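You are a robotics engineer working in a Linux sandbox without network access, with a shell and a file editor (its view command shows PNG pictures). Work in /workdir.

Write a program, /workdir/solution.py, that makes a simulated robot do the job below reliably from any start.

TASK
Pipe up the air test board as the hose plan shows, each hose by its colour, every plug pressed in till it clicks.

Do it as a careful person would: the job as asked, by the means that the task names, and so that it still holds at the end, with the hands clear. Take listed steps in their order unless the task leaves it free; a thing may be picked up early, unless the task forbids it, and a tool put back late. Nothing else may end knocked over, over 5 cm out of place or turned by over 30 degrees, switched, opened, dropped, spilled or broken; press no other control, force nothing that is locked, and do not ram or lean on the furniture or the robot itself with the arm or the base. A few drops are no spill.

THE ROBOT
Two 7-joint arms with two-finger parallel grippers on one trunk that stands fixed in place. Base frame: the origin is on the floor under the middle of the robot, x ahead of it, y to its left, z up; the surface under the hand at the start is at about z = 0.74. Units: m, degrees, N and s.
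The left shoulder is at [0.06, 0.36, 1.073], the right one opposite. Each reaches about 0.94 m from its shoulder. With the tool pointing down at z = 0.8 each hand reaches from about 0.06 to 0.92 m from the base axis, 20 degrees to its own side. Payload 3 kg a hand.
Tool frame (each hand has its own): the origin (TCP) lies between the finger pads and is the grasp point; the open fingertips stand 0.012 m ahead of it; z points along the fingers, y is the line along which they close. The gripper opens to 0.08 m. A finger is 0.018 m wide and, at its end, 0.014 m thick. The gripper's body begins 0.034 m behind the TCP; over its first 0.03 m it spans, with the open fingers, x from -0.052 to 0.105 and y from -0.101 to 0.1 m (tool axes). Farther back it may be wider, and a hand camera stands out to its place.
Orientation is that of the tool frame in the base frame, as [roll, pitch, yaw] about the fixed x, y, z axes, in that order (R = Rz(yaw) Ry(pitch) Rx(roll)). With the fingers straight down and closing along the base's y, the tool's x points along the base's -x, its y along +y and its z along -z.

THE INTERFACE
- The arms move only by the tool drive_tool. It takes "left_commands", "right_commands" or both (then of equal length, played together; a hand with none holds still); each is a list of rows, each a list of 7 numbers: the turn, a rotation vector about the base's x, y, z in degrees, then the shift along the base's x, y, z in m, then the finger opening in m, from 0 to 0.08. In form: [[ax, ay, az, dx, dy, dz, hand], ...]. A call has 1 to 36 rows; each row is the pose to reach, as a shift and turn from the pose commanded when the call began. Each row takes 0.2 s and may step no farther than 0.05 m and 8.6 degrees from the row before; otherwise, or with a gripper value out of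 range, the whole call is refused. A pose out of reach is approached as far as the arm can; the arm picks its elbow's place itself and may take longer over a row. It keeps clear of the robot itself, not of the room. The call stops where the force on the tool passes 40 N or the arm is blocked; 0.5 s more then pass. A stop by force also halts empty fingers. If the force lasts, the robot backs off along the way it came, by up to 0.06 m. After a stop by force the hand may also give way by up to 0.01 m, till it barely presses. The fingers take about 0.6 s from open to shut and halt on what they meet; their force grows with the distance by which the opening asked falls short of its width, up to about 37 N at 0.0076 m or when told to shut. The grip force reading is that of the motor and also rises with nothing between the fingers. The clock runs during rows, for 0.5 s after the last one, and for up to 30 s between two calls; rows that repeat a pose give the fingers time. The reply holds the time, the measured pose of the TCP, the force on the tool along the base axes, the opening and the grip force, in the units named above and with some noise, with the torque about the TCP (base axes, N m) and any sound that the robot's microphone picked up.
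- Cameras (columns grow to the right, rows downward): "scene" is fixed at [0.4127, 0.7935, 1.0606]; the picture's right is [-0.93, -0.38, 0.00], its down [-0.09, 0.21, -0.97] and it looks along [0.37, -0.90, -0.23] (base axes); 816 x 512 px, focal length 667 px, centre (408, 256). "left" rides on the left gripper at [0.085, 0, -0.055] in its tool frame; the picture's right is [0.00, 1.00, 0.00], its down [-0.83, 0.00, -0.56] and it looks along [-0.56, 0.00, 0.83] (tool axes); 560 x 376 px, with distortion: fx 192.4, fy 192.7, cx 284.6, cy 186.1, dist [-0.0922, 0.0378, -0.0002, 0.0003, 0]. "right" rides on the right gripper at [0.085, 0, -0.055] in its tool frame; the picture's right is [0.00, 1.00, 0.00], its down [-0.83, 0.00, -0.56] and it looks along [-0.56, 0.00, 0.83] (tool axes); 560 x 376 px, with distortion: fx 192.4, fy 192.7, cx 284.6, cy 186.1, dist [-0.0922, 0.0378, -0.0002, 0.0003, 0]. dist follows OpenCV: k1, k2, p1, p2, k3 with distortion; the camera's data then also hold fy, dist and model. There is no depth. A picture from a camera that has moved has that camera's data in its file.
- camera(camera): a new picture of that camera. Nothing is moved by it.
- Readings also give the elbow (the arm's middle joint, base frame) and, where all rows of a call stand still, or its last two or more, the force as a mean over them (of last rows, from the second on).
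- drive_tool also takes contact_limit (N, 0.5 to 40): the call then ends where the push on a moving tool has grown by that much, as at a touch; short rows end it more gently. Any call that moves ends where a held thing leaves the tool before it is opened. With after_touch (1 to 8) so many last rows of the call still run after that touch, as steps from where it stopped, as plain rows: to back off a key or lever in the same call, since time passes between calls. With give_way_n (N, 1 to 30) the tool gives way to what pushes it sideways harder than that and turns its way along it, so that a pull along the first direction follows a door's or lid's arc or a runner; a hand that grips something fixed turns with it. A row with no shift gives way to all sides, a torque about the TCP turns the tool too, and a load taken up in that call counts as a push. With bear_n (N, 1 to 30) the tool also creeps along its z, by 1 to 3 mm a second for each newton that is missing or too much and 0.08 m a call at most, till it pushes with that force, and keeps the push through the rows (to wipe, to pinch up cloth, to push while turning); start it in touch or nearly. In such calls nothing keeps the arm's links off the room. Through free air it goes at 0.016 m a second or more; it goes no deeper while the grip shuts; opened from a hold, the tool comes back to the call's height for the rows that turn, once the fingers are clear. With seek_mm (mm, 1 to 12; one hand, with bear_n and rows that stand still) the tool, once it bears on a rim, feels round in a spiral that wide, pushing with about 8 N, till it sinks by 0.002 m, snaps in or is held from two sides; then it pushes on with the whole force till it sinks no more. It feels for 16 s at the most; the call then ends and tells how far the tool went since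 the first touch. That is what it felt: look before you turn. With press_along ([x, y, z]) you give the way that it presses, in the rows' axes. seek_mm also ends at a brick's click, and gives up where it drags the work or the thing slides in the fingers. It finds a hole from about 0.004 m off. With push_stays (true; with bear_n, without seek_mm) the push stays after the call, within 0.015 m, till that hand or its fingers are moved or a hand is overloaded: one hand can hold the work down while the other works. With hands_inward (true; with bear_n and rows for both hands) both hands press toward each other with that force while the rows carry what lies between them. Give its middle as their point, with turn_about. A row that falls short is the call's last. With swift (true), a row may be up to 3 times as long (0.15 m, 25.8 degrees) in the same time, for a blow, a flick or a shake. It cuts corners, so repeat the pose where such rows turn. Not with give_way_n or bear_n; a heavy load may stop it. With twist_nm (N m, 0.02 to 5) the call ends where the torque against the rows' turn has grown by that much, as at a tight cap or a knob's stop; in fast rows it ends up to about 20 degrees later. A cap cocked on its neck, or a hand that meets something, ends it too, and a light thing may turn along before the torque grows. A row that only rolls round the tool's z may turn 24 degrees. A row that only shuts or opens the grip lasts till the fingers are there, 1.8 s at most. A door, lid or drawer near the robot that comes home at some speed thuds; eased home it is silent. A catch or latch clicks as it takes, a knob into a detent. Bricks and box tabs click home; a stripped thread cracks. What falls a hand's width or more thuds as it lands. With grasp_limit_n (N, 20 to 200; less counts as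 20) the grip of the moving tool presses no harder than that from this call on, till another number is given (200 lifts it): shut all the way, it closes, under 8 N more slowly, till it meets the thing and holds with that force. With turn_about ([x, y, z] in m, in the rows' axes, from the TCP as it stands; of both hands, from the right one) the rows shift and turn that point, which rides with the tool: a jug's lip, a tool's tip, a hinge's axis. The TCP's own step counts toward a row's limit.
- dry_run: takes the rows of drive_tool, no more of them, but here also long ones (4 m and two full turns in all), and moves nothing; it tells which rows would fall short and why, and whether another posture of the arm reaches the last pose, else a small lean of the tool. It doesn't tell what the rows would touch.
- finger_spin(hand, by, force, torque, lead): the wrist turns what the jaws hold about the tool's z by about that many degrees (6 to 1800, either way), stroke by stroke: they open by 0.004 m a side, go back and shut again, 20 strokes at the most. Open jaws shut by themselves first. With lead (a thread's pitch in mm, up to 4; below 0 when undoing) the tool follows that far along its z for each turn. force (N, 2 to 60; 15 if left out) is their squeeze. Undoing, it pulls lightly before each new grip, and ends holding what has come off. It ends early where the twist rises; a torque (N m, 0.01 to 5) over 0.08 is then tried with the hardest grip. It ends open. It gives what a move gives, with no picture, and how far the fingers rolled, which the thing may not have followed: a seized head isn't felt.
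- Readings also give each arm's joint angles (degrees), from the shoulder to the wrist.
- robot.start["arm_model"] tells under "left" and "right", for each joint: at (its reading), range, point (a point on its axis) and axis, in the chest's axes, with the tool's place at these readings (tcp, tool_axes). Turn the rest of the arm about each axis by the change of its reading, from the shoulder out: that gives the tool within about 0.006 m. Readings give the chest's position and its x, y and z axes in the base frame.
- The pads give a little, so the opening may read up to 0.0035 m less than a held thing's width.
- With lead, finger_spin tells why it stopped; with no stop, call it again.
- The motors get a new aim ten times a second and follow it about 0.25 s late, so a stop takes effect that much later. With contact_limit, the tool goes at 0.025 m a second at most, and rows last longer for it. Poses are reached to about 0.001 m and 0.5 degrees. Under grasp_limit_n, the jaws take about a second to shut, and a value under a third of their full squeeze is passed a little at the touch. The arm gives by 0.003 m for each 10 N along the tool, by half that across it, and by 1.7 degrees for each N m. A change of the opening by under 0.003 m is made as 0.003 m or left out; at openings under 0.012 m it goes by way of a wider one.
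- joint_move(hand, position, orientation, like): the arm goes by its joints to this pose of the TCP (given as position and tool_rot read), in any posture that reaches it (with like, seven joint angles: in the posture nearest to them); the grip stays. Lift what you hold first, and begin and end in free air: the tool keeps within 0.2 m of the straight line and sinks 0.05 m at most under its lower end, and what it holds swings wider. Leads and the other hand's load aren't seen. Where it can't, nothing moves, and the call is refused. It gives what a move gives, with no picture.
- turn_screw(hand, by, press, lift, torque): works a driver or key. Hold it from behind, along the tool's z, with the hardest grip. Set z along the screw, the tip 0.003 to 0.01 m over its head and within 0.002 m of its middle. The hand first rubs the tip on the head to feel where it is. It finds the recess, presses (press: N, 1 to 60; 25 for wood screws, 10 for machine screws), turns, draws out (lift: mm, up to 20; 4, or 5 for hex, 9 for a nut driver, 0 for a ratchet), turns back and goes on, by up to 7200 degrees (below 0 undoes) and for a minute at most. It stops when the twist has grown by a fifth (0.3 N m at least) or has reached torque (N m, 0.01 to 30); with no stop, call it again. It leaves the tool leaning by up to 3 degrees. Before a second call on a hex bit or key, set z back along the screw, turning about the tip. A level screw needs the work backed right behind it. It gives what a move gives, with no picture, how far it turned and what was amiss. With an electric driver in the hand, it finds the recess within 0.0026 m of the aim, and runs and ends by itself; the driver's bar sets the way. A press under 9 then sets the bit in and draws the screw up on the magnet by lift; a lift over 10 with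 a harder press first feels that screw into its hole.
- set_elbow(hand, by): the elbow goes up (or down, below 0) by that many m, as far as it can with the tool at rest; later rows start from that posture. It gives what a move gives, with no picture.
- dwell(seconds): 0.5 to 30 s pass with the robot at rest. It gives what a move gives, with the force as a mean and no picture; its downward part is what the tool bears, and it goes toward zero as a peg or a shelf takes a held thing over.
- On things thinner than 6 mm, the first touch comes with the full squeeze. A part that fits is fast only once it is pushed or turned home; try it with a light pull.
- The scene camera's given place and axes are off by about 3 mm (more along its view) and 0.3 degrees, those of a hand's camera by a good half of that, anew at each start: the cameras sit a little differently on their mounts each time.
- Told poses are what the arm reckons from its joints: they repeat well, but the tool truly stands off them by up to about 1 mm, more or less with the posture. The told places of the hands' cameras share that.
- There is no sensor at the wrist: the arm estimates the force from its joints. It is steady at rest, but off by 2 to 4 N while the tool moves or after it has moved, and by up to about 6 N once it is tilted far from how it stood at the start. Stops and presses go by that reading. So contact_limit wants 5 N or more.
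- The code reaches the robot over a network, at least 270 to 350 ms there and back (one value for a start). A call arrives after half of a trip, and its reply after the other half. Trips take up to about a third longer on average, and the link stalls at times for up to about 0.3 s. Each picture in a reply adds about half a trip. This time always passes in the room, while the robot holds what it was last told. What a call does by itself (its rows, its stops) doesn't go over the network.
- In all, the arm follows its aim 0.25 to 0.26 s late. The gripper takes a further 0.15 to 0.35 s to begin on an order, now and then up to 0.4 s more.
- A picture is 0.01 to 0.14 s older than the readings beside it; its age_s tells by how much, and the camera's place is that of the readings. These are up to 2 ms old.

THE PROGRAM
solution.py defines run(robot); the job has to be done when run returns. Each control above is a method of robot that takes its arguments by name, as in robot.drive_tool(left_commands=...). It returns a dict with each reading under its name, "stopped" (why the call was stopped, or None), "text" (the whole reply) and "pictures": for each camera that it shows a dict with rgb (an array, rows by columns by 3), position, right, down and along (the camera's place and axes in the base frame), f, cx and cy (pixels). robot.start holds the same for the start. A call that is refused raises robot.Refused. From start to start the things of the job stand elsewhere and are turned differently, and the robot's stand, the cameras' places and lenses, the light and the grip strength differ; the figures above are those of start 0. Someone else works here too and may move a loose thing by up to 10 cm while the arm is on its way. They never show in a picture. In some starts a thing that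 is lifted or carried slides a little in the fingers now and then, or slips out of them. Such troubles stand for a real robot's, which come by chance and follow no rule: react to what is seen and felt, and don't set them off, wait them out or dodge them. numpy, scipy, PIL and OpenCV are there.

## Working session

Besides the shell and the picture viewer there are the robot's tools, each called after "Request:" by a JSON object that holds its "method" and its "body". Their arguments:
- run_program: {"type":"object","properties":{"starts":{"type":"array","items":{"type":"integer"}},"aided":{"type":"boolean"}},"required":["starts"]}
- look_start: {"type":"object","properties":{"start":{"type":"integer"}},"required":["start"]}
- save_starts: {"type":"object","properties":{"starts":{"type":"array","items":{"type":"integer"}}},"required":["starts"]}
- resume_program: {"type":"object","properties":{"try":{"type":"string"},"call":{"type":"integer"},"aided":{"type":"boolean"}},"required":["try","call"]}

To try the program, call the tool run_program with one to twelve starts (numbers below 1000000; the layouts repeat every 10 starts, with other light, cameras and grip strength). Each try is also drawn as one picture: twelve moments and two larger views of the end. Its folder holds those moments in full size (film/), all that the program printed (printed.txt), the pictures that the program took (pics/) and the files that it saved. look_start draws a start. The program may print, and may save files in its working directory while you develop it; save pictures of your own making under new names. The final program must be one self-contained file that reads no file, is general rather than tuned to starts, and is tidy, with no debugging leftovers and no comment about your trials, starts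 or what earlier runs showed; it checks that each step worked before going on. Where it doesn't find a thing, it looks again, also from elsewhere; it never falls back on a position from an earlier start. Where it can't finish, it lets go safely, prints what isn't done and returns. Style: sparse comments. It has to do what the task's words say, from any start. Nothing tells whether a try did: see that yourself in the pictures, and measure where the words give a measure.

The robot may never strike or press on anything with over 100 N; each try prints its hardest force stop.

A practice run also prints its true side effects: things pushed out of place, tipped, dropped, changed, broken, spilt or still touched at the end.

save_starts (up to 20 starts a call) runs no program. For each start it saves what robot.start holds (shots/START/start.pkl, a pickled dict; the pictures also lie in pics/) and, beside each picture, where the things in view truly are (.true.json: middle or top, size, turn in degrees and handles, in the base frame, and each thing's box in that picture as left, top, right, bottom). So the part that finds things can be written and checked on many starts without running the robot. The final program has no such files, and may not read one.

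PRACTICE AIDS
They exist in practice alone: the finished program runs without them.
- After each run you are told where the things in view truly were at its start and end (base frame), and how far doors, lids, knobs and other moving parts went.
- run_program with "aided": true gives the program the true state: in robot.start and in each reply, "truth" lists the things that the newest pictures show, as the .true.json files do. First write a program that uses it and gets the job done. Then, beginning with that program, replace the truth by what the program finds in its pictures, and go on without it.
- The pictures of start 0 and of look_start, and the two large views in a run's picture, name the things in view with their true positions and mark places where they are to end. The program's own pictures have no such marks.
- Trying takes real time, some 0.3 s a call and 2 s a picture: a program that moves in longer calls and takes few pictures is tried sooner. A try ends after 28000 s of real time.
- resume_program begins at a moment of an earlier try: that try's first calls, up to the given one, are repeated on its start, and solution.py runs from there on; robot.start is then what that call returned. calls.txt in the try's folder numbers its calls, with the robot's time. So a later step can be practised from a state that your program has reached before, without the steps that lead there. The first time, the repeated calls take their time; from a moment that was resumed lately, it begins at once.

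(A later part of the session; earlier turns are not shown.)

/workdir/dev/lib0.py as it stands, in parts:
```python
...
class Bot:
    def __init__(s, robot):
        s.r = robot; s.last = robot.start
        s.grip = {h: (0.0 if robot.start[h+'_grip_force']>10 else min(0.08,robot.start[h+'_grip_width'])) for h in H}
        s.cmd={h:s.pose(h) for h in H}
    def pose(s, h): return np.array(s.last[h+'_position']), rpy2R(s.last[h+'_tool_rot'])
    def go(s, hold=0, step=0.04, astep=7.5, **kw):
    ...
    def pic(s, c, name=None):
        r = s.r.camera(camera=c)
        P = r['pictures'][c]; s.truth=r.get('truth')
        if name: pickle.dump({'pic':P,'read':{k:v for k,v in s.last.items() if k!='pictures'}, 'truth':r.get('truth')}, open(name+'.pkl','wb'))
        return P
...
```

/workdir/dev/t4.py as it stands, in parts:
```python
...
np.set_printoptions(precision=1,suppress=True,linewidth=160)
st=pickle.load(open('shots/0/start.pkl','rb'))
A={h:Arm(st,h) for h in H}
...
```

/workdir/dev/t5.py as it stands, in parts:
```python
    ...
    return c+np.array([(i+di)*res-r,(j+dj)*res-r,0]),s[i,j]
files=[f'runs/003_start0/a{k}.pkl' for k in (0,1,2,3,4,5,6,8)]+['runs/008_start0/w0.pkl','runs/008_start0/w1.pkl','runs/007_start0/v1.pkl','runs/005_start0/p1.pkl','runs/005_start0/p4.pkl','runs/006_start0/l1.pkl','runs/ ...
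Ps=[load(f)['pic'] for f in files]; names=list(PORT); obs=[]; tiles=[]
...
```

View /workdir/v/a.png

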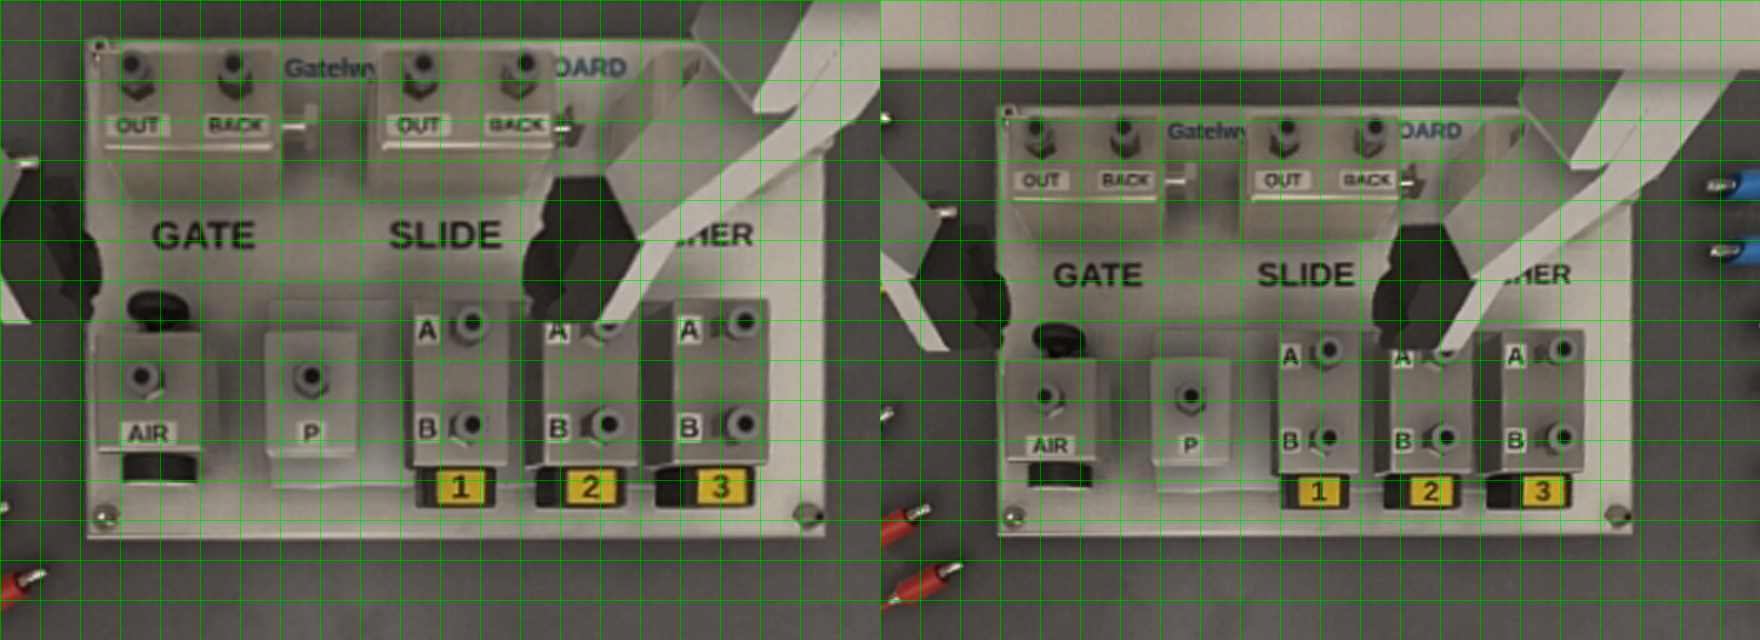

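```bash
mkdir -p /workdir/src; cd /workdir; cat > src/a_geometry.py <<'EOF'
"""Pipe up the air test board.

One hand lifts a hose by a plug, the other catches the plug that dangles, and each presses its
plug home: first the valve end, then the cylinder end.

A pose is (x, y, z, yaw, lean): the fingers close level, and point `lean` degrees from straight
down toward the heading `yaw`. A held plug stands upright when the lean equals its grip angle.
"""
import itertools
from collections import namedtuple

import cv2
import numpy as np
from scipy.optimize import least_squares
from scipy.spatial.transform import Rotation

HANDS = ("left", "right")
OTHER = {"left": "right", "right": "left"}
SIDE = {"left": 1, "right": -1}
X, Y, Z = np.eye(3)
MM = 0.001
TABLE = 0.74

# The board's make, in mm from the mouth of port 1 B.
PORT_HEIGHT = 0.058
PORTS = {
    "1 A": (42, 0), "2 A": (42, -56), "3 A": (42, -112),
    "1 B": (0, 0), "2 B": (0, -56), "3 B": (0, -112),
    "GATE OUT": (148, 140), "SLIDE OUT": (148, 20), "PUSHER OUT": (148, -100),
    "GATE BACK": (148, 98), "SLIDE BACK": (148, -22), "PUSHER BACK": (148, -142),
    "AIR": (20, 136), "P": (20, 66),
}
PLATE = (-48, 201, -192, 177, -58, -47)
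ANVIL = (-13, 41, 46, 84, -58, -9)
BLOCKS = (
    PLATE, ANVIL, (-35, 55, -131, 22, -58, -9), (-25, 60, 110, 157, -58, -8),
    (121, 162, -178, 156, -58, -9),
)

# The plug's make, along its axis from the middle: tip, and the barrel's rims with their radii.
TIP = 0.0235
RIMS = ((0.0115, 0.007), (-0.0135, 0.007), (-0.0165, 0.0045))
SEAT = 0.010

Plug = namedtuple("Plug", "at axis score")


class Trouble(Exception):
    pass


def unit(v):
    return v / np.linalg.norm(v, axis=-1, keepdims=True)


def heading(yaw):
    return np.array([np.cos(np.radians(yaw)), np.sin(np.radians(yaw)), 0.0])


def yaw_of(v):
    return np.degrees(np.arctan2(v[1], v[0]))


def turned(vector):
    return cv2.Rodrigues(np.asarray(vector, float))[0]


def turn_of(matrix):
    return Rotation.from_matrix(matrix).as_rotvec()


def pose(at, yaw, lean):
    return np.array([*at, yaw, lean], float)


def shifted(p, by):
    return p + np.r_[by, 0, 0]


def axes_of(p):
    lean = np.radians(p[4])
    z = heading(p[3]) * np.sin(lean) - Z * np.cos(lean)
    y = heading(p[3] + 90)
    return np.stack([np.cross(y, z), y, z], 1)


def grip_axis(angle):
    return np.array([np.sin(np.radians(angle)), 0.0, np.cos(np.radians(angle))])


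def grip_angle(plug):
    return np.degrees(np.arctan2(plug.axis[0], plug.axis[2]))


def tip_of(plug):
    return plug.at + TIP * plug.axis


def grid(origin, across, up, us, vs):
    return origin + us[:, None, None] * across + vs[None, :, None] * up


class Board:
    def __init__(self, x, y, z, yaw):
        self.origin = np.array([x, y, z])
        self.yaw = yaw
        self.axes = turned(Z * np.radians(yaw))

    def at(self, x, y, z=0):
        return self.origin + self.axes @ np.array([x, y, z]) * MM

    def port(self, name):
        return self.at(*PORTS[name])

    def local(self, points):
        return (points - self.origin) @ self.axes / MM

EOF
cat > src/b_vision.py <<'EOF'

class View:
    """A picture with its camera; `tool` is the place and axes of the hand that took it."""

    def __init__(self, picture, hand=None, mount=None, opening=0.0):
        self.hand, self.opening = hand, opening
        rgb = picture["rgb"].astype(np.float32)
        cast = np.median(rgb[::4, ::4] / (rgb[::4, ::4].mean(2, keepdims=True) + 1), (0, 1))
        self.rgb = rgb / np.clip(cast / cast.mean(), 0.85, 1.15)
        self.grey = self.rgb.mean(2)
        self.focal = np.array([picture["f"], picture.get("fy", picture["f"])])
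        self.centre = np.array([picture["cx"], picture["cy"]])
        self.dist = np.array(picture.get("dist", np.zeros(5)), float)
        u, _, v = np.linalg.svd(np.array([picture[k] for k in ("right", "down", "along")], float))
        self.at, self.axes = self.told = np.array(picture["position"], float), u @ v
        self.tool = None
        if mount is not None:
            tool_axes = self.axes.T @ mount[1]
            self.tool = self.at - tool_axes @ mount[0], tool_axes
        self.tints = {}

    def correct(self, error, sway=np.zeros(6)):
        at, axes = self.told
        self.at = at + axes.T @ error[:3] + sway[:3]
        self.axes = turned(error[3:]) @ axes @ turned(sway[3:])
        return self

    def project(self, points):
        c = (points - self.at) @ self.axes.T
        depth = np.maximum(c[..., 2], 0.01)
        x, y = c[..., 0] / depth, c[..., 1] / depth
        k1, k2, p1, p2, k3 = self.dist
        r2 = np.minimum(x * x + y * y, 4.0)
        k = 1 + r2 * (k1 + r2 * (k2 + r2 * k3))
        u = x * k + 2 * p1 * x * y + p2 * (r2 + 2 * x * x)
        v = y * k + 2 * p2 * x * y + p1 * (r2 + 2 * y * y)
        return np.where(c[..., 2:] > 0.01, np.stack([u, v], -1) * self.focal + self.centre, -99.0)

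    def sample(self, image, points):
        return pixels(image, self.project(points))

    def sees(self, points):
        """Whether points lie in the picture and clear of the hand's own fingers and body."""
        uv = self.project(points)
        seen = np.all((uv > 3) & (uv < np.array(self.grey.shape[::-1]) - 4), -1)
        if self.tool is not None:
            at, axes = self.tool
            eye, ends = (self.at - at) @ axes, (points - at) @ axes
            for box in hand_boxes(self.opening)[:5] * MM:
                cuts = (box.reshape(3, 2) + [-0.0004, 0.0004] - eye[:, None]) / (ends - eye + 1e-9)[..., None]
                seen &= cuts.min(-1).max(-1).clip(0) > cuts.max(-1).min(-1).clip(None, 1)
        return seen

    def tint(self, colour):
        """How much of that colour each pixel holds: 0 for all greys."""
        if colour not in self.tints:
            r, g, b = np.moveaxis(self.rgb, 2, 0)
            if colour == "blue":
                tint = np.minimum(b - r, np.minimum(2.8 * (g - r), 2.6 * (b - g)))
            elif colour == "yellow":
                tint = np.minimum(r, g) - b
            else:
                tint = r - np.maximum(g, b) - 2 * np.maximum(g - b - 0.1 * r, 0)
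            self.tints[colour] = tint
        return self.tints[colour]

    def purity(self, colour):
        """About 1 on a hose or plug of that colour, whatever the light."""
        return self.tint(colour) / (0.62 * self.rgb.max(2) + 8)


def pixels(image, uv):
    flat = uv.reshape(-1, uv.shape[-2], 2).astype(np.float32)
    return cv2.remap(image, flat, None, cv2.INTER_LINEAR).reshape(uv.shape[:-1])


def hand_boxes(opening):
    """The hand as boxes in mm along the tool's axes: fingers, body, cable box, wrist."""
    g = opening / 2 / MM
    return np.array([
        (-9, 9, g, g + 14.5, -9, 12), (-9, 9, -g - 14.5, -g, -9, 12),
        (-10, 10, g + 4, g + 26, -34, -14), (-10, 10, -g - 26, -g - 4, -34, -14),
        (-22, 22, -101, 100, -60, -34), (-31, 31, -101, 100, -100, -60),
        (-52, -22, -18, 18, -90, -44), (-48, 48, -48, 48, -200, -100),
    ])


def spot_board(views):
    """Rough place of the board, from the pattern of its dark port mouths."""
    xs, ys = np.arange(0.42, 1.04, MM), np.arange(-0.5, 0.5, MM)
    plane = grid(Z * (TABLE + PORT_HEIGHT), X, Y, xs, ys)
    rim = [(round(5 * np.cos(a)), round(5 * np.sin(a))) for a in np.arange(12) * np.pi / 6]
    dark = np.zeros(plane.shape[:2], np.float32)
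    for view in views:
        level = cv2.GaussianBlur(np.log(view.sample(view.rgb.max(2), plane) + 20), (0, 0), 1.0)
        hole = np.min([np.roll(level, step, (0, 1)) for step in rim], 0) - level
        dark = np.maximum(dark, cv2.dilate(hole.clip(0, 0.3), np.ones((5, 5))))
    best = (-1, None)
    for yaw in range(-25, 26):
        steps = np.round(np.array(list(PORTS.values())) @ turned(Z * np.radians(yaw))[:2, :2].T).astype(int)
        total = sum(dark[110 + u:400 + u, 240 + v:760 + v] for u, v in steps)
        total = cv2.GaussianBlur(total, (0, 0), 1.5)
        i, j = np.unravel_index(total.argmax(), total.shape)
        if total[i, j] > best[0]:
            best = total[i, j], Board(xs[110 + i], ys[240 + j], TABLE + PORT_HEIGHT, yaw)
    return best[1]


def find_mouth(view, at, reach):
    """The pixel of the open port mouth near `at`, or None."""
    sight = view.at - at
    if not view.sees(at) or sight[2] < 0.33 * np.linalg.norm(sight) or np.linalg.norm(sight) > 0.33:
        return None
    step, half = 0.25 * MM, 22
    radius = np.hypot(*np.mgrid[-half:half + 1, -half:half + 1]) * step
    pattern = np.clip((radius - 0.0031) / 0.0008 + 0.5, 0, 1).astype(np.float32)
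    n = round(reach / step)
    span = np.arange(-n - half, n + half + 1) * step
    patch = view.sample(view.grey, grid(at, X, Y, span, span))
    match = cv2.matchTemplate(patch, pattern, cv2.TM_CCOEFF_NORMED, mask=np.float32(radius < 0.0056))
    match = np.nan_to_num(match, posinf=0, neginf=0)
    i, j = np.unravel_index(match.argmax(), match.shape)
    if match[i, j] < 0.82 or min(i, j) == 0 or max(i, j) == 2 * n:
        return None
    di, dj = [(a - c) / (2 * (a + c - 2 * b) - 1e-9) for a, b, c in (match[i - 1:i + 2, j], match[i, j - 1:j + 2])]
    return view.project(at + np.array([i + di - n, j + dj - n, 0]) * step)


def find_mouths(view, board, names, reach):
    found = {name: find_mouth(view, board.port(name), reach) for name in names}
    return {name: uv for name, uv in found.items() if uv is not None}


def adjust(views, board, errors, reach):
    """Fit the board's place and the two cameras' mounting errors to the port mouths seen."""
    seen = [find_mouths(view.correct(errors[view.hand]), board, PORTS, reach) for view in views]
    spread = np.r_[0.05, 0.05, 0.002, 0.1, ([0.0015] * 3 + [0.003] * 3) * 2, ([0.0004] * 3 + [0.001] * 3) * len(views)]
    first = np.r_[board.origin, np.radians(board.yaw), np.zeros(len(spread) - 4)]
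    first[2] = TABLE + PORT_HEIGHT

    def unpack(x):
        x = first + x * spread
        return Board(*x[:3], np.degrees(x[3])), dict(zip(HANDS, x[4:16].reshape(2, 6))), x[16:].reshape(-1, 6)

    def misfit(x):
        guess, mounts, sways = unpack(x)
        rows = [x]
        for view, mouths, sway in zip(views, seen, sways):
            if mouths:
                view.correct(mounts[view.hand], sway)
                off = view.project(np.array([guess.port(n) for n in mouths])) - list(mouths.values())
                rows.append(np.arcsinh(off.ravel() / 0.15))
        return np.concatenate(rows)

    fit = least_squares(misfit, np.zeros(len(spread)), max_nfev=25)
    good = np.sum(np.abs(fit.fun[len(spread):]).reshape(-1, 2).max(1) < 2)
    board, errors, _ = unpack(fit.x)
    for view in views:
        view.correct(errors[view.hand])
    return board, errors, good


def outline(view, at, axis):
    """Points round the barrel's silhouette, with their outward normals in the picture."""
    across = unit(np.cross(axis, view.at - at))
    angles = np.linspace(0, 2 * np.pi, 48, endpoint=False)[:, None]
    ring = np.cos(angles) * across + np.sin(angles) * np.cross(across, axis)
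    points = np.concatenate([at + along * axis + radius * ring for along, radius in RIMS])
    hull = cv2.convexHull(view.project(points).astype(np.float32), returnPoints=False).ravel()
    points = points[np.r_[hull, hull[0]]]
    edges = np.diff(view.project(points), axis=0)
    lengths = np.linalg.norm(edges, axis=1) + 1e-9
    run = np.r_[0, np.cumsum(lengths)]
    stops = (np.arange(72) + 0.5) / 72 * run[-1]
    normals = (edges[:, ::-1] * [1, -1] / lengths[:, None])[np.searchsorted(run, stops) - 1]
    points = np.stack([np.interp(stops, run, column) for column in points.T], 1)
    keep = view.sees(points) & (np.abs((points - at) @ across) > 0.003)
    return points[keep], normals[keep]


def find_edges(view, colour, uv, normals, reach):
    """How far along each normal the colour ends, and how sharply."""
    steps = np.arange(-reach - 1, reach + 1.01, 0.25)
    profile = pixels(view.tint(colour), uv[:, None] + steps[:, None] * normals[:, None]).clip(0)
    drop, steps = profile[:, :-8] - profile[:, 8:], steps[4:-4]
    peak = (drop * np.exp(-0.3 * (steps / reach) ** 2)).argmax(1)
    top = drop[np.arange(len(uv)), peak]
    near = np.abs(steps - steps[peak][:, None]) < 1.3
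    share = near * (drop - 0.6 * top[:, None]).clip(0) + 1e-9
    return (share * steps).sum(1) / share.sum(1), top / (np.percentile(profile.max(1), 70) + 10)


def fit_plug(views, colour, plug, firm_at, firm_axis, reach=0.004):
    """Fit the barrel's outline to the pictures; the `firm` matrices weigh moves from the guess."""
    at, axis, score = plug.at, plug.axis, 0.0
    for share in (1, 1, 0.6, 0.4, 0.25, 0.15, 0.1, 0.1):
        rows = [np.c_[firm_at, np.zeros((3, 3))], np.c_[np.zeros((3, 3)), firm_axis @ np.cross(np.eye(3), axis).T],
                np.r_[0, 0, 0, 100 * axis][None]]
        wants = [firm_at @ (plug.at - at), firm_axis @ (plug.axis - axis), [0]]
        scores = []
        for view in views:
            if not view.sees(at) and not view.sees(at + RIMS[0][0] * axis):
                continue
            points, normals = outline(view, at, axis)
            if len(points) < 8:
                continue
            uv = view.project(points)
            span = max(2.0, share * reach * view.focal[0] / np.linalg.norm(view.at - at))
            off, sharp = find_edges(view, colour, uv, normals, span)
            slope = np.stack([((view.project(points + e * 1e-5) - uv) * normals).sum(1) / 1e-5 for e in np.eye(3)], 1)
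            weight = np.clip((sharp - 0.15) / 0.25, 0, 1) / np.sqrt(1 + (off / (0.25 * span)) ** 2) / 0.4
            rows.append(np.c_[slope, np.cross(points - at, slope)] * weight[:, None])
            wants.append(off * weight)
            core = at + np.linspace(-0.011, 0.009, 9)[:, None] * axis
            filled = np.mean(view.sample(view.purity(colour), core) > 0.45)
            scores.append(filled * np.mean((sharp > 0.2) & (np.abs(off) < 0.8)))
        step = np.linalg.lstsq(np.vstack(rows), np.concatenate(wants), rcond=None)[0]
        at, axis, score = at + step[:3], turned(step[3:]) @ axis, np.mean(scores or [0])
    return Plug(at, axis, score)


def firmness(axes, spreads):
    return np.array(axes) / np.array(spreads)[:, None]


def barrels(view, colour, plane, least=5.0):
    """Barrel-like blobs on a plane of 1 mm cells: (place, way of the tip, half width in mm)."""
    mask = np.float32(view.sample(view.purity(colour), plane) > 0.5)
    depth = cv2.distanceTransform(np.uint8(mask), cv2.DIST_L2, 5)
    bulk = cv2.GaussianBlur(depth, (0, 0), 2.5)
    peaks = np.argwhere((bulk == cv2.dilate(bulk, np.ones((9, 9)))) & (depth >= least) & (depth < 13))
    along, aside = np.mgrid[-36:28, -13:14].reshape(2, -1).astype(float)
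    wide = np.abs(aside)
    zones = (((along > -14) & (along < 14) & (wide < 6), 1.0), ((np.abs(along) < 12) & (wide > 9), -0.5),
             ((along > 18) & (wide < 6), -0.5), ((along < -25) & (wide < 4), 0.6))
    pattern = sum(zone * weight / zone.sum() for zone, weight in zones)
    angles = np.radians(np.arange(0, 360, 6))[:, None]
    rows, columns = along * np.cos(angles) - aside * np.sin(angles), along * np.sin(angles) + aside * np.cos(angles)
    found = []
    for i, j in peaks:
        scale = np.clip(depth[i, j] / 7.3, 0.75, 1.35)
        k = (pixels(mask, np.stack([j + columns * scale, i + rows * scale], -1)) @ pattern).argmax()
        way = np.cos(angles[k]) * (plane[1, 0] - plane[0, 0]) + np.sin(angles[k]) * (plane[0, 1] - plane[0, 0])
        found.append((plane[i, j] + 2 * way * scale, unit(way), depth[i, j]))
    return found


def distinct(plugs):
    kept = []
    for plug in sorted(plugs, key=lambda p: -p.score):
        if all(np.linalg.norm(plug.at - other.at) > 0.012 for other in kept):
            kept.append(plug)
    return kept


def lying_plugs(view, colour, table, around, reach):
    span = np.arange(-reach, reach, MM)
    plane = grid(np.r_[around[:2], table + 0.007], X, Y, span, span)
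    level = firmness(np.eye(3), (0.02, 0.02, 0.0005)), firmness(np.eye(3), (0.5, 0.5, 0.02))
    fits = [fit_plug([view], colour, Plug(at, way, 0), *level) for at, way, _ in barrels(view, colour, plane)]
    return distinct(plug for plug in fits if plug.score > 0.45)

EOF
cat > dev/u1.py <<'EOF'
import sys,pickle,time,glob,json
exec(open('src/a_geometry.py').read()+open('src/b_vision.py').read())
np.set_printoptions(precision=2,suppress=True,linewidth=170)
def load(f): return pickle.load(open(f,'rb'))
def mount_of(st,h):
    v=View(st['pictures'][h]); R=Rotation.from_euler('xyz',st[h+'_tool_rot'],degrees=True).as_matrix()
    return R.T@(v.at-st[h+'_position']), v.axes@R
def draw(view,plugs,sc=1,im=None):
    im=cv2.resize(view.rgb.clip(0,255).astype(np.uint8),None,fx=sc,fy=sc,interpolation=cv2.INTER_CUBIC) if im is None else im
    for p in plugs:
        pts,n=outline(view,p.at,p.axis)
        for u in (view.project(pts)+0.5)*sc-0.5: cv2.circle(im,tuple(int(round(x*16)) for x in u),8,(0,255,0),-1,cv2.LINE_AA,4)
        u=(view.project(tip_of(p))+0.5)*sc-0.5; cv2.circle(im,tuple(int(round(x)) for x in u),2,(255,0,255),-1); cv2.putText(im,'%.2f'%p.score,tuple(int(x) for x in u),0,0.4,(255,255,255))
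    return im
if __name__=='__main__':
    st=load('shots/0/start.pkl'); M={h:mount_of(st,h) for h in HANDS}; print(M['left'])
    t=time.time(); b=spot_board([View(p) for p in st['pictures'].values()]); print(b.origin*1000,b.yaw,time.time()-t)
    def V(f,h='left'):
        D=load(f); return View(D['pic'],h,M[h],D['read'][h+'_grip_width']),D
    vs=[V(f)[0] for f in ('runs/003_start0/a0.pkl','runs/003_start0/a2.pkl','runs/005_start0/p4.pkl','runs/006_start0/l1.pkl')]
    E={h:np.zeros(6) for h in HANDS}
    for reach in (0.007,0.003):
        t=time.time(); b,E,good=adjust(vs,b,E,reach); print(b.origin*1000,b.yaw,E['left']*1000,good,time.time()-t)
    tiles=[]
    for f in ('runs/003_start0/a0.pkl','runs/003_start0/a7.pkl','runs/005_start0/p1.pkl','runs/005_start0/p0.pkl'):
        v,D=V(f); v.correct(E['left']); t=time.time(); L=[p for c in ('blue','yellow','red') for p in lying_plugs(v,c,0.74,v.at+v.axes[2]*0.1,0.3)]
        print(f,time.time()-t); [print('  ',p.at*1000,round(yaw_of(p.axis),1),round(p.score,2)) for p in L]
        tiles.append(draw(v,L,1.5))
    cv2.imwrite('v/a.png',np.vstack([np.hstack(tiles[:2]),np.hstack(tiles[2:])])[...,::-1])
EOF
python3 dev/u1.py
```

```text
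(array([ 0.09, -0.  , -0.05]), array([[ 0.  ,  1.  ,  0.  ],
       [-0.83,  0.  , -0.56],
       [-0.56,  0.  ,  0.83]]))
[663. -56. 798.] 0 0.3137345314025879
[663.47 -54.23 798.33] 0.05905254827605846 [ 1.26  0.57  0.4  -1.24  0.09 -1.  ] 34 0.23615241050720215
[663.47 -54.23 798.33] 0.05933390255688439 [ 1.25  0.57  0.4  -1.26  0.07 -1.  ] 34 0.23072576522827148
runs/003_start0/a0.pkl 0.6550726890563965
   [676.35 207.18 746.85] -59.1 0.81
   [708.77 226.76 746.81] -59.4 0.8
   [620.87 185.3  746.89] -61.7 0.73
   [587.66 166.91 746.92] -61.0 0.72
runs/003_start0/a7.pkl 0.6898219585418701
   [711.13 228.11 744.87] -57.5 0.94
   [677.09 208.68 745.38] -58.1 0.9
   [620.91 186.7  745.44] -61.7 0.8
runs/005_start0/p1.pkl 0.5465359687805176
   [676.34 208.16 746.23] -59.6 0.89
   [765.12 168.32 745.64] -82.1 0.85
   [803.08 172.88 745.65] -82.1 0.82
   [860.67 212.13 746.06] -87.7 0.81
runs/005_start0/p0.pkl 0.6225693225860596
   [676.33 207.77 746.46] -59.3 0.87
   [764.51 167.27 746.35] -81.7 0.85
   [897.97 212.45 746.38] -88.5 0.85
   [802.2  172.84 746.35] -82.4 0.84
   [860.01 211.77 746.36] -88.5 0.84
   [587.32 167.85 746.62] -61.4 0.85
```

View /workdir/v/a.png

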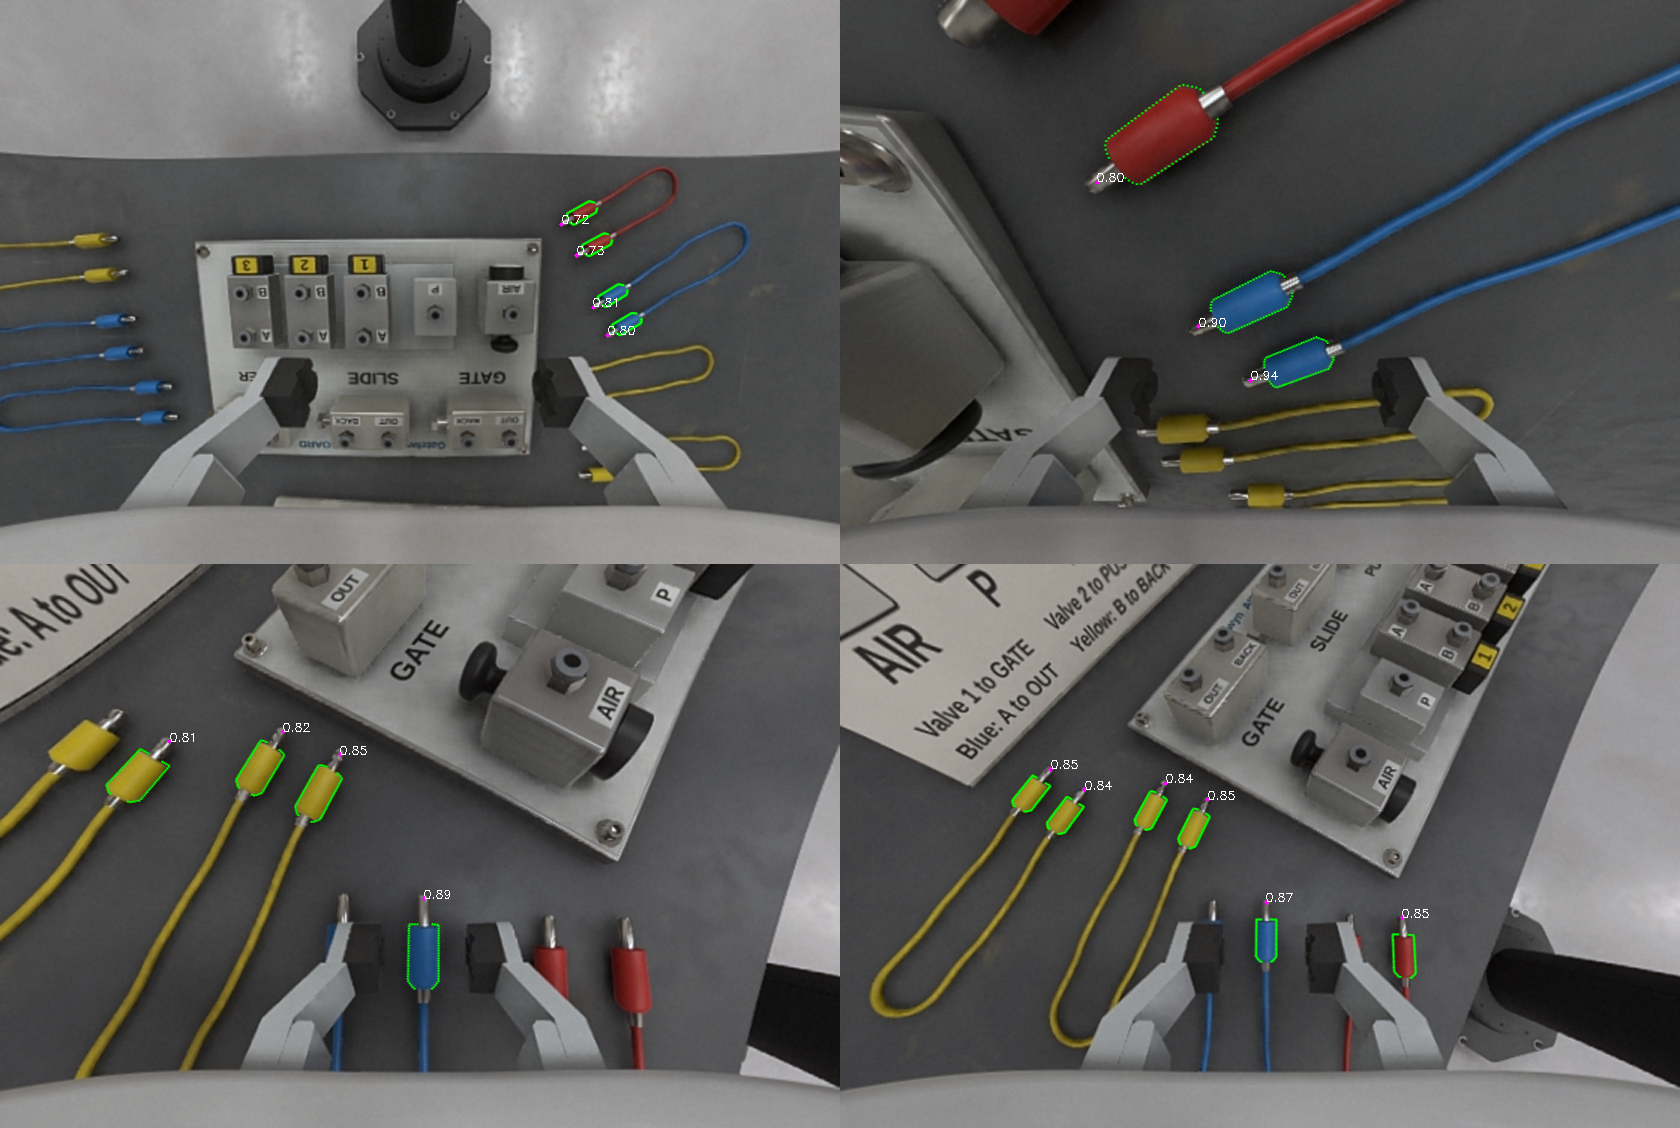

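```bash
cd /workdir; cat > dev/u2.py <<'EOF'
exec(open('dev/u1.py').read().split("if __name__")[0])
st=load('shots/0/start.pkl'); M={h:mount_of(st,h) for h in HANDS}
def V(f,h='left'):
    D=load(f); return View(D['pic'],h,M[h],D['read'][h+'_grip_width']).correct(np.array([1.25,0.57,0.4,-1.26,0.07,-1.])*1e-3)
vs=[V(f'runs/003_start0/a{k}.pkl') for k in range(9)]+[V('runs/005_start0/p0.pkl'),V('runs/005_start0/p1.pkl'),V('runs/005_start0/p2.pkl')]
P=[('blue',Plug(np.array([0.677,0.207,0.747]),heading(-59),0)),('blue',Plug(np.array([0.7095,0.226,0.747]),heading(-59),0)),('yellow',Plug(np.array([0.765,0.167,0.747]),heading(-82),0)),('yellow',Plug(np.array([0.803,0.172,0.747]),heading(-82),0)),('red',Plug(np.array([0.621,0.186,0.747]),heading(-62),0)),('red',Plug(np.array([0.5876,0.167,0.747]),heading(-62),0))]
tiles=[]
for c,p in P[:1]+P[4:5]:
    v=vs[7]; s=np.arange(-0.03,0.03,0.0001); G=grid(p.at,np.cross(Z,p.axis),p.axis,s[150:450],s); uv=v.project(G).astype(np.float32); im=cv2.remap(v.rgb,uv,None,cv2.INTER_CUBIC); im[::50]=255; im[:,::50]=255; tiles.append(im)
v=vs[-1]; p=P[0][1]; G=grid(p.at,np.cross(Z,p.axis),p.axis,s[150:450],s); uv=v.project(G).astype(np.float32); im=cv2.remap(v.rgb,uv,None,cv2.INTER_CUBIC); im[::50]=255; im[:,::50]=255; tiles.append(im)
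cv2.imwrite('v/a.png',np.hstack(tiles).clip(0,255)[...,::-1])
lev=firmness(np.eye(3),(0.02,0.02,0.002)),firmness(np.eye(3),(0.5,0.5,0.02))
for c,p in P:
    q=fit_plug(vs,c,p,*lev); print(c,q.at*1000,q.axis,q.score)
    for k,v in enumerate(vs):
        if not v.sees(q.at) or np.linalg.norm(v.at-q.at)>0.2: continue
        pts,n=outline(v,q.at,q.axis)
        if len(pts)<40: continue
        off,sh=find_edges(v,c,v.project(pts),n,2.0); t=(pts-q.at)@q.axis; mm=np.linalg.norm(v.at-q.at)/0.192
        f=lambda m: np.median(off[m]) if m.any() else np.nan
        print('    view',k,'mm/px %.2f'%mm,'side %.2f front %.2f rear %.2f chamfer %.2f'%(f((t>-0.012)&(t<0.010)),f(t>0.01149),f(t<-0.01649),f((t<-0.0137)&(t>-0.0163))), 'view angle %.0f'%np.degrees(np.arcsin(unit(v.at-q.at)@q.axis)))
EOF
python3 dev/u2.py
```

```text
blue [676.36 207.84 746.67] [ 0.51 -0.86 -0.02] 0.8157700403936963
    view 6 mm/px 0.84 side -0.14 front -1.23 rear -0.68 chamfer -0.27 view angle -13
    view 7 mm/px 0.55 side -0.15 front -1.67 rear -1.25 chamfer -0.19 view angle -24
    view 10 mm/px 0.73 side -0.12 front -1.36 rear -0.04 chamfer -0.05 view angle 6
    view 11 mm/px 0.57 side -0.10 front -1.48 rear 0.02 chamfer -0.05 view angle 7
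blue [708.97 226.96 746.77] [ 0.51 -0.86 -0.01] 0.7386476144309301
    view 6 mm/px 0.92 side -0.20 front -1.27 rear -0.62 chamfer -0.24 view angle -12
    view 7 mm/px 0.67 side -0.12 front -1.59 rear -1.04 chamfer -0.16 view angle -19
yellow [764.63 167.51 746.4 ] [ 0.16 -0.99 -0.02] 0.7370578471120512
    view 7 mm/px 0.95 side -0.05 front -1.38 rear -0.55 chamfer -0.28 view angle -25
    view 10 mm/px 0.85 side -0.24 front -1.33 rear -0.84 chamfer -0.12 view angle -15
    view 11 mm/px 0.72 side -0.27 front -1.47 rear -0.93 chamfer -0.27 view angle -18
yellow [802.28 172.87 746.42] [ 0.16 -0.99 -0.01] 0.7359022333095747
    view 10 mm/px 0.96 side -0.35 front -1.43 rear -0.50 chamfer -0.14 view angle -13
    view 11 mm/px 0.85 side -0.32 front -1.57 rear -0.58 chamfer -0.21 view angle -15
red [620.93 186.31 746.42] [ 0.47 -0.88  0.02] 0.6774218474709903
    view 6 mm/px 0.78 side -0.11 front -1.18 rear -0.62 chamfer -0.44 view angle -9
    view 7 mm/px 0.46 side -0.49 front -1.83 rear -1.45 chamfer -0.45 view angle -20
    view 11 mm/px 0.65 side 0.80 front -1.74 rear 0.77 chamfer 1.18 view angle 11
red [587.22 168.04 746.72] [ 0.5  -0.87  0.02] 0.6754530885410764
    view 10 mm/px 0.89 side -0.13 front -1.40 rear -0.33 chamfer -0.14 view angle 9
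    view 11 mm/px 0.77 side 0.20 front -1.58 rear -0.20 chamfer 0.03 view angle 10[ WARN:0@0.465] global loadsave.cpp:1063 imwrite_ Unsupported depth image for selected encoder is fallbacked to CV_8U.
```

View /workdir/v/a.png

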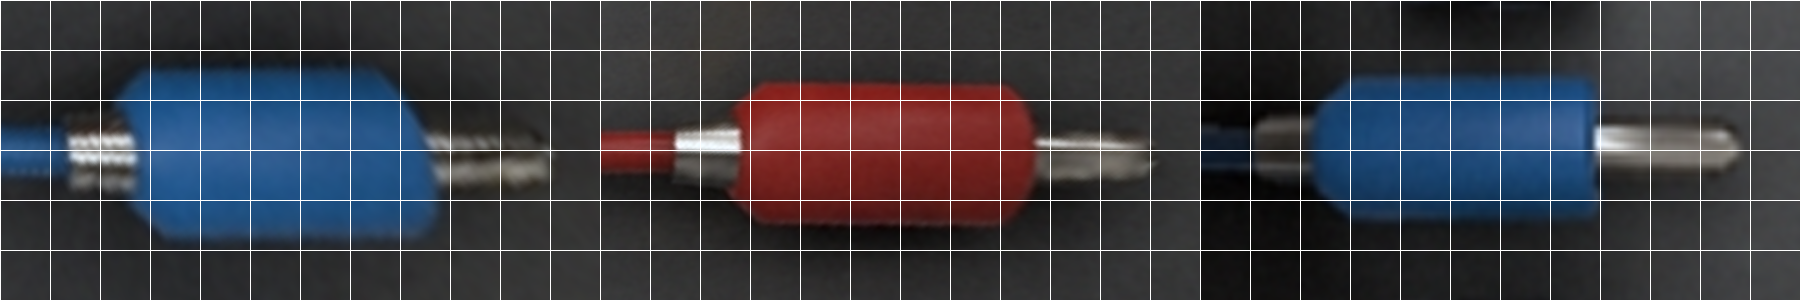

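```bash
cd /workdir; cat > dev/u3.py <<'EOF'
exec(open('dev/u2.py').read().split("tiles=[]\nfor c")[0])
lev=firmness(np.eye(3),(0.02,0.02,0.002)),firmness(np.eye(3),(0.5,0.5,0.02))
vs=vs[:-1]+vs[-1:]
def stats(show=False):
    rows=[]
    for c,p in P:
        q=fit_plug(vs,c,p,*lev)
        if show: print(c,q.at*1000,q.axis,q.score)
        for k,v in enumerate(vs):
            if not v.sees(q.at) or np.linalg.norm(v.at-q.at)>0.22 or (k==11 and c=='red'): continue
            pts,n=outline(v,q.at,q.axis)
            if len(pts)<40: continue
            off,sh=find_edges(v,c,v.project(pts),n,2.0); t=(pts-q.at)@q.axis; mm=np.linalg.norm(v.at-q.at)/0.192
            f=lambda m: np.median(off[m]) if m.any() else np.nan
            rows.append([mm,f((t>-0.012)&(t<0.008)),f(t>RIMS[0][0]-1e-5),f(t<RIMS[-1][0]+1e-5),f((t<RIMS[1][0]-2e-4)&(t>RIMS[2][0]+2e-4)),np.degrees(np.arcsin(unit(v.at-q.at)@q.axis))])
    return np.array(rows)
for R in (((9.5,7),(-14.5,7),(-17.5,4.5)),((9.5,7),(-14.0,7),(-17.5,4.5)),((9.5,6.9),(-14.0,6.9),(-17.0,4.8))):
    RIMS=np.array(R)*MM; print(R); r=stats(True); print(np.nanmean(r,0),np.nanstd(r,0))
print(r)
EOF
python3 dev/u3.py
```

```text
((9.5, 7), (-14.5, 7), (-17.5, 4.5))
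blue [676.86 207.01 746.66] [ 0.51 -0.86 -0.01] 0.860380634342383
blue [709.39 226.33 746.7 ] [ 0.51 -0.86  0.  ] 0.7716067826155082
yellow [764.8  166.71 746.32] [ 0.16 -0.99 -0.02] 0.8175311416651978
yellow [802.41 172.11 746.4 ] [ 0.15 -0.99 -0.  ] 0.7981518205143271
red [621.36 185.49 746.42] [ 0.47 -0.88  0.02] 0.7307025072704715
red [587.75 167.1  746.75] [ 0.49 -0.87  0.01] 0.7109598059360338
[ 0.84 -0.18 -0.42 -0.89 -0.34 -8.69] [ 0.2   0.12  0.24  0.43  0.16 15.54]
((9.5, 7), (-14.0, 7), (-17.5, 4.5))
blue [676.8  207.09 746.7 ] [ 0.51 -0.86 -0.01] 0.860380634342383
blue [709.3  226.39 746.77] [ 0.5  -0.86  0.  ] 0.7900129756938323
yellow [764.73 166.83 746.39] [ 0.16 -0.99 -0.02] 0.8324141400787355
yellow [802.38 172.26 746.42] [ 0.15 -0.99 -0.01] 0.812037037037037
red [621.31 185.58 746.46] [ 0.47 -0.88  0.02] 0.7350922056175627
red [587.72 167.17 746.78] [ 0.49 -0.87  0.01] 0.7136072320043175
[ 0.84 -0.2  -0.31 -0.97 -0.19 -8.73] [ 0.2   0.12  0.25  0.4   0.16 15.6 ]
((9.5, 6.9), (-14.0, 6.9), (-17.0, 4.8))
blue [676.72 207.14 746.85] [ 0.51 -0.86 -0.  ] 0.8860052910052911
blue [709.3  226.37 746.88] [ 0.51 -0.86 -0.  ] 0.809578853046595
yellow [764.61 166.82 746.59] [ 0.16 -0.99 -0.02] 0.8654463393853927
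yellow [802.2  172.24 746.64] [ 0.15 -0.99 -0.  ] 0.8608336801693283
red [621.25 185.62 746.64] [ 0.47 -0.88  0.01] 0.766866596691158
red [587.66 167.26 746.9 ] [ 0.49 -0.87  0.01] 0.74397242297824
[ 0.84 -0.07 -0.26 -0.56 -0.14 -8.58] [ 0.2   0.1   0.25  0.37  0.14 15.55]
[[  0.84  -0.01  -0.18  -0.51  -0.13 -12.88]
 [  0.55  -0.05  -0.58  -0.97   0.02 -23.45]
 [  1.09  -0.07  -0.06  -0.25  -0.16   3.71]
 [  0.73   0.18   0.01  -0.02   0.1    5.97]
 [  0.57   0.12   0.27   0.14   0.14   6.99]
 [  0.92  -0.09  -0.18  -0.48  -0.27 -11.86]
 [  0.67  -0.11  -0.57  -0.95  -0.08 -19.27]
 [  1.12  -0.16  -0.31  -0.98  -0.3  -18.79]
 [  0.95  -0.05  -0.49  -0.78  -0.17 -24.12]
 [  0.85  -0.03  -0.25  -0.61  -0.1  -14.54]
 [  0.72  -0.1   -0.33  -0.76  -0.18 -17.89]
 [  1.11  -0.03  -0.52  -1.14  -0.32 -19.74]
 [  0.96  -0.17  -0.27  -0.4   -0.07 -12.13]
 [  0.84  -0.2   -0.44  -0.48  -0.16 -14.47]
 [  1.12  -0.24  -0.46    nan    nan  39.39]
 [  0.78  -0.03   0.2   -0.32  -0.28  -9.13]
 [  0.46  -0.06  -0.48  -1.    -0.4  -20.75]
 [  0.89  -0.19  -0.12  -0.06  -0.06   8.57]]
```

```bash
cd /workdir; cat > dev/u3.py <<'EOF'
exec(open('dev/u2.py').read().split("tiles=[]\nfor c")[0])
lev=firmness(np.eye(3),(0.02,0.02,0.002)),firmness(np.eye(3),(0.5,0.5,0.02))
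from scipy.spatial import ConvexHull
x=np.array([6.4,8.9,6.9,-14,-17,4.0,0.0])
def rims(x): return np.array(((9.5,x[0]),(x[1],x[2]),(x[3],x[2]),(x[4],x[5])))*MM
Q=[p for c,p in P]
for it in range(4):
    RIMS=rims(x); obs=[]
    Q=[fit_plug(vs,c,q,*lev) for (c,p),q in zip(P,Q)]
    for i,((c,p),q) in enumerate(zip(P,Q)):
        for k,v in enumerate(vs):
            if not v.sees(q.at) or np.linalg.norm(v.at-q.at)>0.22 or (k==11 and c=='red'): continue
            pts,n=outline(v,q.at,q.axis)
            if len(pts)<40: continue
            uv=v.project(pts); off,sh=find_edges(v,c,uv,n,2.0); m=sh>0.25
            obs.append((i,v,(uv+n*off[:,None])[m]))
    a=np.linspace(0,2*np.pi,60,endpoint=False)[:,None]
    def res(y):
        out=[]
        for k,(i,v,e) in enumerate(obs):
            d=y[7+5*i:12+5*i]; at=Q[i].at+d[:3]*MM; ax=unit(Q[i].axis+d[3]*0.01*Z+d[4]*0.01*np.cross(Z,Q[i].axis)); u=unit(np.cross(ax,Z)); ring=np.cos(a)*u+np.sin(a)*np.cross(u,ax)
            H=ConvexHull(v.project(np.concatenate([at+t*ax+r*ring for t,r in rims(y)]))+y[37+2*k:39+2*k]).equations
            out.append((e@H[:,:2].T+H[:,2]).max(1)-y[6])
        return np.r_[np.concatenate(out),y[37:]*1.0]
    r=least_squares(res,np.r_[x,np.zeros(30+2*len(obs))],loss='soft_l1',f_scale=0.2,diff_step=None,max_nfev=8); x=r.x[:7]; print(x,np.median(abs(r.fun)),len(r.fun))
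for q in Q: print(q.at*1000,q.score)
EOF
python3 dev/u3.py
```

```text
[  6.21   8.36   7.   -14.44 -17.14   4.89  -0.24] 0.0802959539684154 1075
[  6.12   8.37   7.01 -14.51 -17.11   5.    -0.24] 0.08025625863427316 1079
[  6.07   8.37   7.01 -14.48 -17.09   5.06  -0.24] 0.08265120517334293 1085
[  6.1    8.35   7.02 -14.47 -17.11   5.05  -0.25] 0.07996599991660414 1088
[676.92 206.88 746.75] 0.8811128178870113
[709.48 226.03 746.79] 0.7920545664649313
[764.81 166.3  746.39] 0.8551603840572999
[802.49 171.85 746.39] 0.8378070123023021
[621.49 185.26 746.58] 0.7601627602382178
[587.8  167.05 746.8 ] 0.7295286448619314
```

```bash
cd /workdir; python3 - <<'EOF'
s=open('src/a_geometry.py').read()
s=s.replace("RIMS = ((0.0115, 0.007), (-0.0135, 0.007), (-0.0165, 0.0045))","RIMS = ((0.0095, 0.0061), (0.0084, 0.007), (-0.0145, 0.007), (-0.0171, 0.005))")
open('src/a_geometry.py','w').write(s)
s=open('src/b_vision.py').read()
a=s.index("def fit_plug"); b=s.index("def firmness")
s=s[:a]+'''def fit_plug(views, colour, plug, firm_at, firm_axis, reach=0.004):
    """Fit the barrel's outline to the pictures; the `firm` matrices weigh moves from the guess."""
    at, axis, score = plug.at, plug.axis, 0.0
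    for share in (1, 1, 0.6, 0.4, 0.25, 0.15, 0.1, 0.1):
        # Unknowns: shift, turn, and how many pixels the blur eats off the outline.
        prior = np.zeros((8, 7))
        prior[:3, :3], prior[3:6, 3:6] = firm_at, firm_axis @ np.cross(np.eye(3), axis).T
        prior[6, 3:6], prior[7, 6] = 100 * axis, 20
        rows, wants = [prior], [firm_at @ (plug.at - at), firm_axis @ (plug.axis - axis), [0, 20 * 0.24]]
        scores = []
        for view in views:
            points, normals = outline(view, at, axis)
            if len(points) < 8:
                continue
            uv = view.project(points)
            span = max(2.0, share * reach * view.focal[0] / np.linalg.norm(view.at - at))
            off, sharp = find_edges(view, colour, uv, normals, span)
            slope = np.stack([((view.project(points + e * 1e-5) - uv) * normals).sum(1) / 1e-5 for e in np.eye(3)], 1)
            weight = np.clip((sharp - 0.15) / 0.25, 0, 1) / np.hypot(1, (off + 0.24) / (0.25 * span)) / 0.4
            rows.append(np.c_[slope, np.cross(points - at, slope), -np.ones(len(off))] * weight[:, None])
            wants.append(off * weight)
            core = at + np.linspace(-0.013, 0.006, 9)[:, None] * axis
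            filled = np.mean(view.sample(view.purity(colour), core) > 0.45)
            scores.append(filled * np.mean((sharp > 0.2) & (np.abs(off + 0.24) < 0.7)))
        step = np.linalg.lstsq(np.vstack(rows), np.concatenate(wants), rcond=None)[0]
        at, axis, score = at + step[:3], turned(step[3:6]) @ axis, np.mean(scores or [0])
    return Plug(at, axis, score)


'''+s[b:]
s=s.replace("found.append((plane[i, j] + 2 * way * scale,","found.append((plane[i, j] + 4 * way * scale,")
open('src/b_vision.py','w').write(s)
EOF
cat > dev/u4.py <<'EOF'
exec(open('dev/u2.py').read().split("vs=[")[0])
tiles=[]
for f,al,c0 in [('005_start0/p4',41,(-1,0,12)),('006_start0/p3',41,(-1,0,12)),('006_start0/l1',41,(-1,0,12)),('006_start0/l2',41,(-1,0,12)),('006_start0/l3',41,(-1,0,12)),('006_start0/l4',41,(-1,0,12)),('007_start0/v3',29,(-3,0,13)),('007_start0/v4',22,(-4.5,0,13)),('007_start0/v5',16,(-6,0,13)),('007_start0/v7',8,(-7,0,14)),('007_start0/v8',8,(-7,0,14)),('008_start0/w0',8,(-7,0,14)),('008_start0/w1',8,(-7,0,14)),('008_start0/w2',8,(-7,0,14))]:
    D=load(f'runs/{f}.pkl'); v=V(f'runs/{f}.pkl'); p,R=v.tool; T=D['truth']; T=T['things'] if isinstance(T,dict) else T
    t=min((t for t in T if 'plug' in t['name']),key=lambda t:np.linalg.norm(t['centre']-p)); out=[]
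    for dc,da in (((2,0,2),5),((-2,0,-1),-5)):
        g=Plug(p+R@(np.array(c0)+dc)*MM,R@grip_axis(al+da),0)
        q=fit_plug([v],'blue',g,firmness(R.T,(0.005,0.001,0.005)),firmness(R.T,(0.2,0.03,0.2)))
        a=R.T@q.axis; out+=[R.T@(q.at-p)*1000,round(np.degrees(np.arctan2(a[0],a[2])),1),round(q.score,2)]
    print(f,'true',R.T@(t['centre']-p)*1000,'tilt',t['tilt'],'fit tilt %.1f'%np.degrees(np.arccos(-q.axis[2])),*out,'tip',R.T@(tip_of(q)-p)*1000)
    tiles.append(draw(v,[q],3)[3*180:3*340,3*240:3*330])
cv2.imwrite('v/a.png',np.vstack([np.hstack(tiles[:7]),np.hstack(tiles[7:])])[...,::-1])
EOF
python3 dev/u4.py
```

```text
005_start0/p4 true [-3.5  -1.22  7.57] tilt 90 fit tilt 92.0 [-4.55  0.06  7.11] 47.1 1.0 [-4.62 -0.01  7.36] 44.0 1.0 tip [11.71 -0.07 24.26]
006_start0/p3 true [-0.94 -1.09 12.14] tilt 90 fit tilt 88.2 [ 0.04 -0.09 10.74] 49.4 1.0 [-0.58 -0.16 11.48] 39.2 0.94 tip [14.27  0.02 29.69]
006_start0/l1 true [-1.31  0.29 12.28] tilt 0 fit tilt 3.9 [-1.81 -0.51 11.77] 50.1 0.88 [-2.57 -0.37 12.6 ] 37.2 0.81 tip [11.65  0.09 31.31]
006_start0/l2 true [-1.47  0.09 11.61] tilt 0 fit tilt 1.9 [-4.09 -0.11 13.85] 49.0 0.83 [-5.08 -0.15 14.96] 39.4 0.81 tip [ 9.85 -0.4  33.11]
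006_start0/l3 true [-1.28 -0.56 12.35] tilt 0 fit tilt 5.6 [-3.17 -0.02 12.62] 50.7 0.6 [-3.42 -0.03 12.94] 35.7 0.6 tip [10.3  -0.5  32.02]
006_start0/l4 true [-2.11 -0.37 11.05] tilt 3 fit tilt 1.0 [-2.52 -0.84 11.46] 45.9 0.87 [-3.35 -0.65 12.12] 42.8 0.87 tip [12.62 -0.47 29.36]
007_start0/v3 true [-3.09 -0.49 12.85] tilt 29 fit tilt 26.4 [-0.74 -0.3  11.11] 30.8 0.73 [ 0.89 -0.33  9.32] 26.7 0.59 tip [11.45  0.23 30.31]
007_start0/v4 true [-4.01 -0.16 13.22] tilt 22 fit tilt 16.5 [-2.28 -0.18 11.66] 25.3 0.8 [ 0.15 -0.29  9.37] 16.6 0.88 tip [ 6.84  0.9  31.87]
007_start0/v5 true [-4.72 -1.06 13.73] tilt 16 fit tilt 8.2 [-0.86 -0.29  9.83] 10.8 0.76 [ 0.12 -0.37  8.98] 8.1 0.86 tip [ 3.42  0.74 32.22]
007_start0/v7 true [-6.58 -0.85 13.52] tilt 8 fit tilt 7.1 [-6.36  0.04 13.54] 12.0 0.74 [-5.93  0.   13.39] 7.1 0.71 tip [-3.03 -0.11 36.71]
007_start0/v8 true [-7.24  0.38 13.58] tilt 7 fit tilt 12.8 [-8.89 -0.06 15.73] 7.4 0.96 [-7.15 -0.03 14.32] 1.9 0.86 tip [-6.39 -0.09 37.8 ]
008_start0/w0 true [-6.97 -0.61 14.09] tilt 0 fit tilt 7.3 [-9.09  0.   16.03] 6.0 0.74 [-7.69  0.01 14.83] 0.8 0.81 tip [-7.35 -0.08 38.32]
008_start0/w1 true [-7.13  0.06 14.33] tilt 0 fit tilt 8.7 [-6.96 -0.03 14.59] 2.4 0.95 [-6.04 -0.03 13.87] -0.6 0.95 tip [-6.27 -0.36 37.37]
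008_start0/w2 true [-6.74 -0.61 14.26] tilt 3 fit tilt 2.2 [-9.09 -0.07 16.33] 19.6 0.96 [-6.79 -0.03 14.57] 6.0 0.95 tip [-4.35 -0.23 37.94]
```

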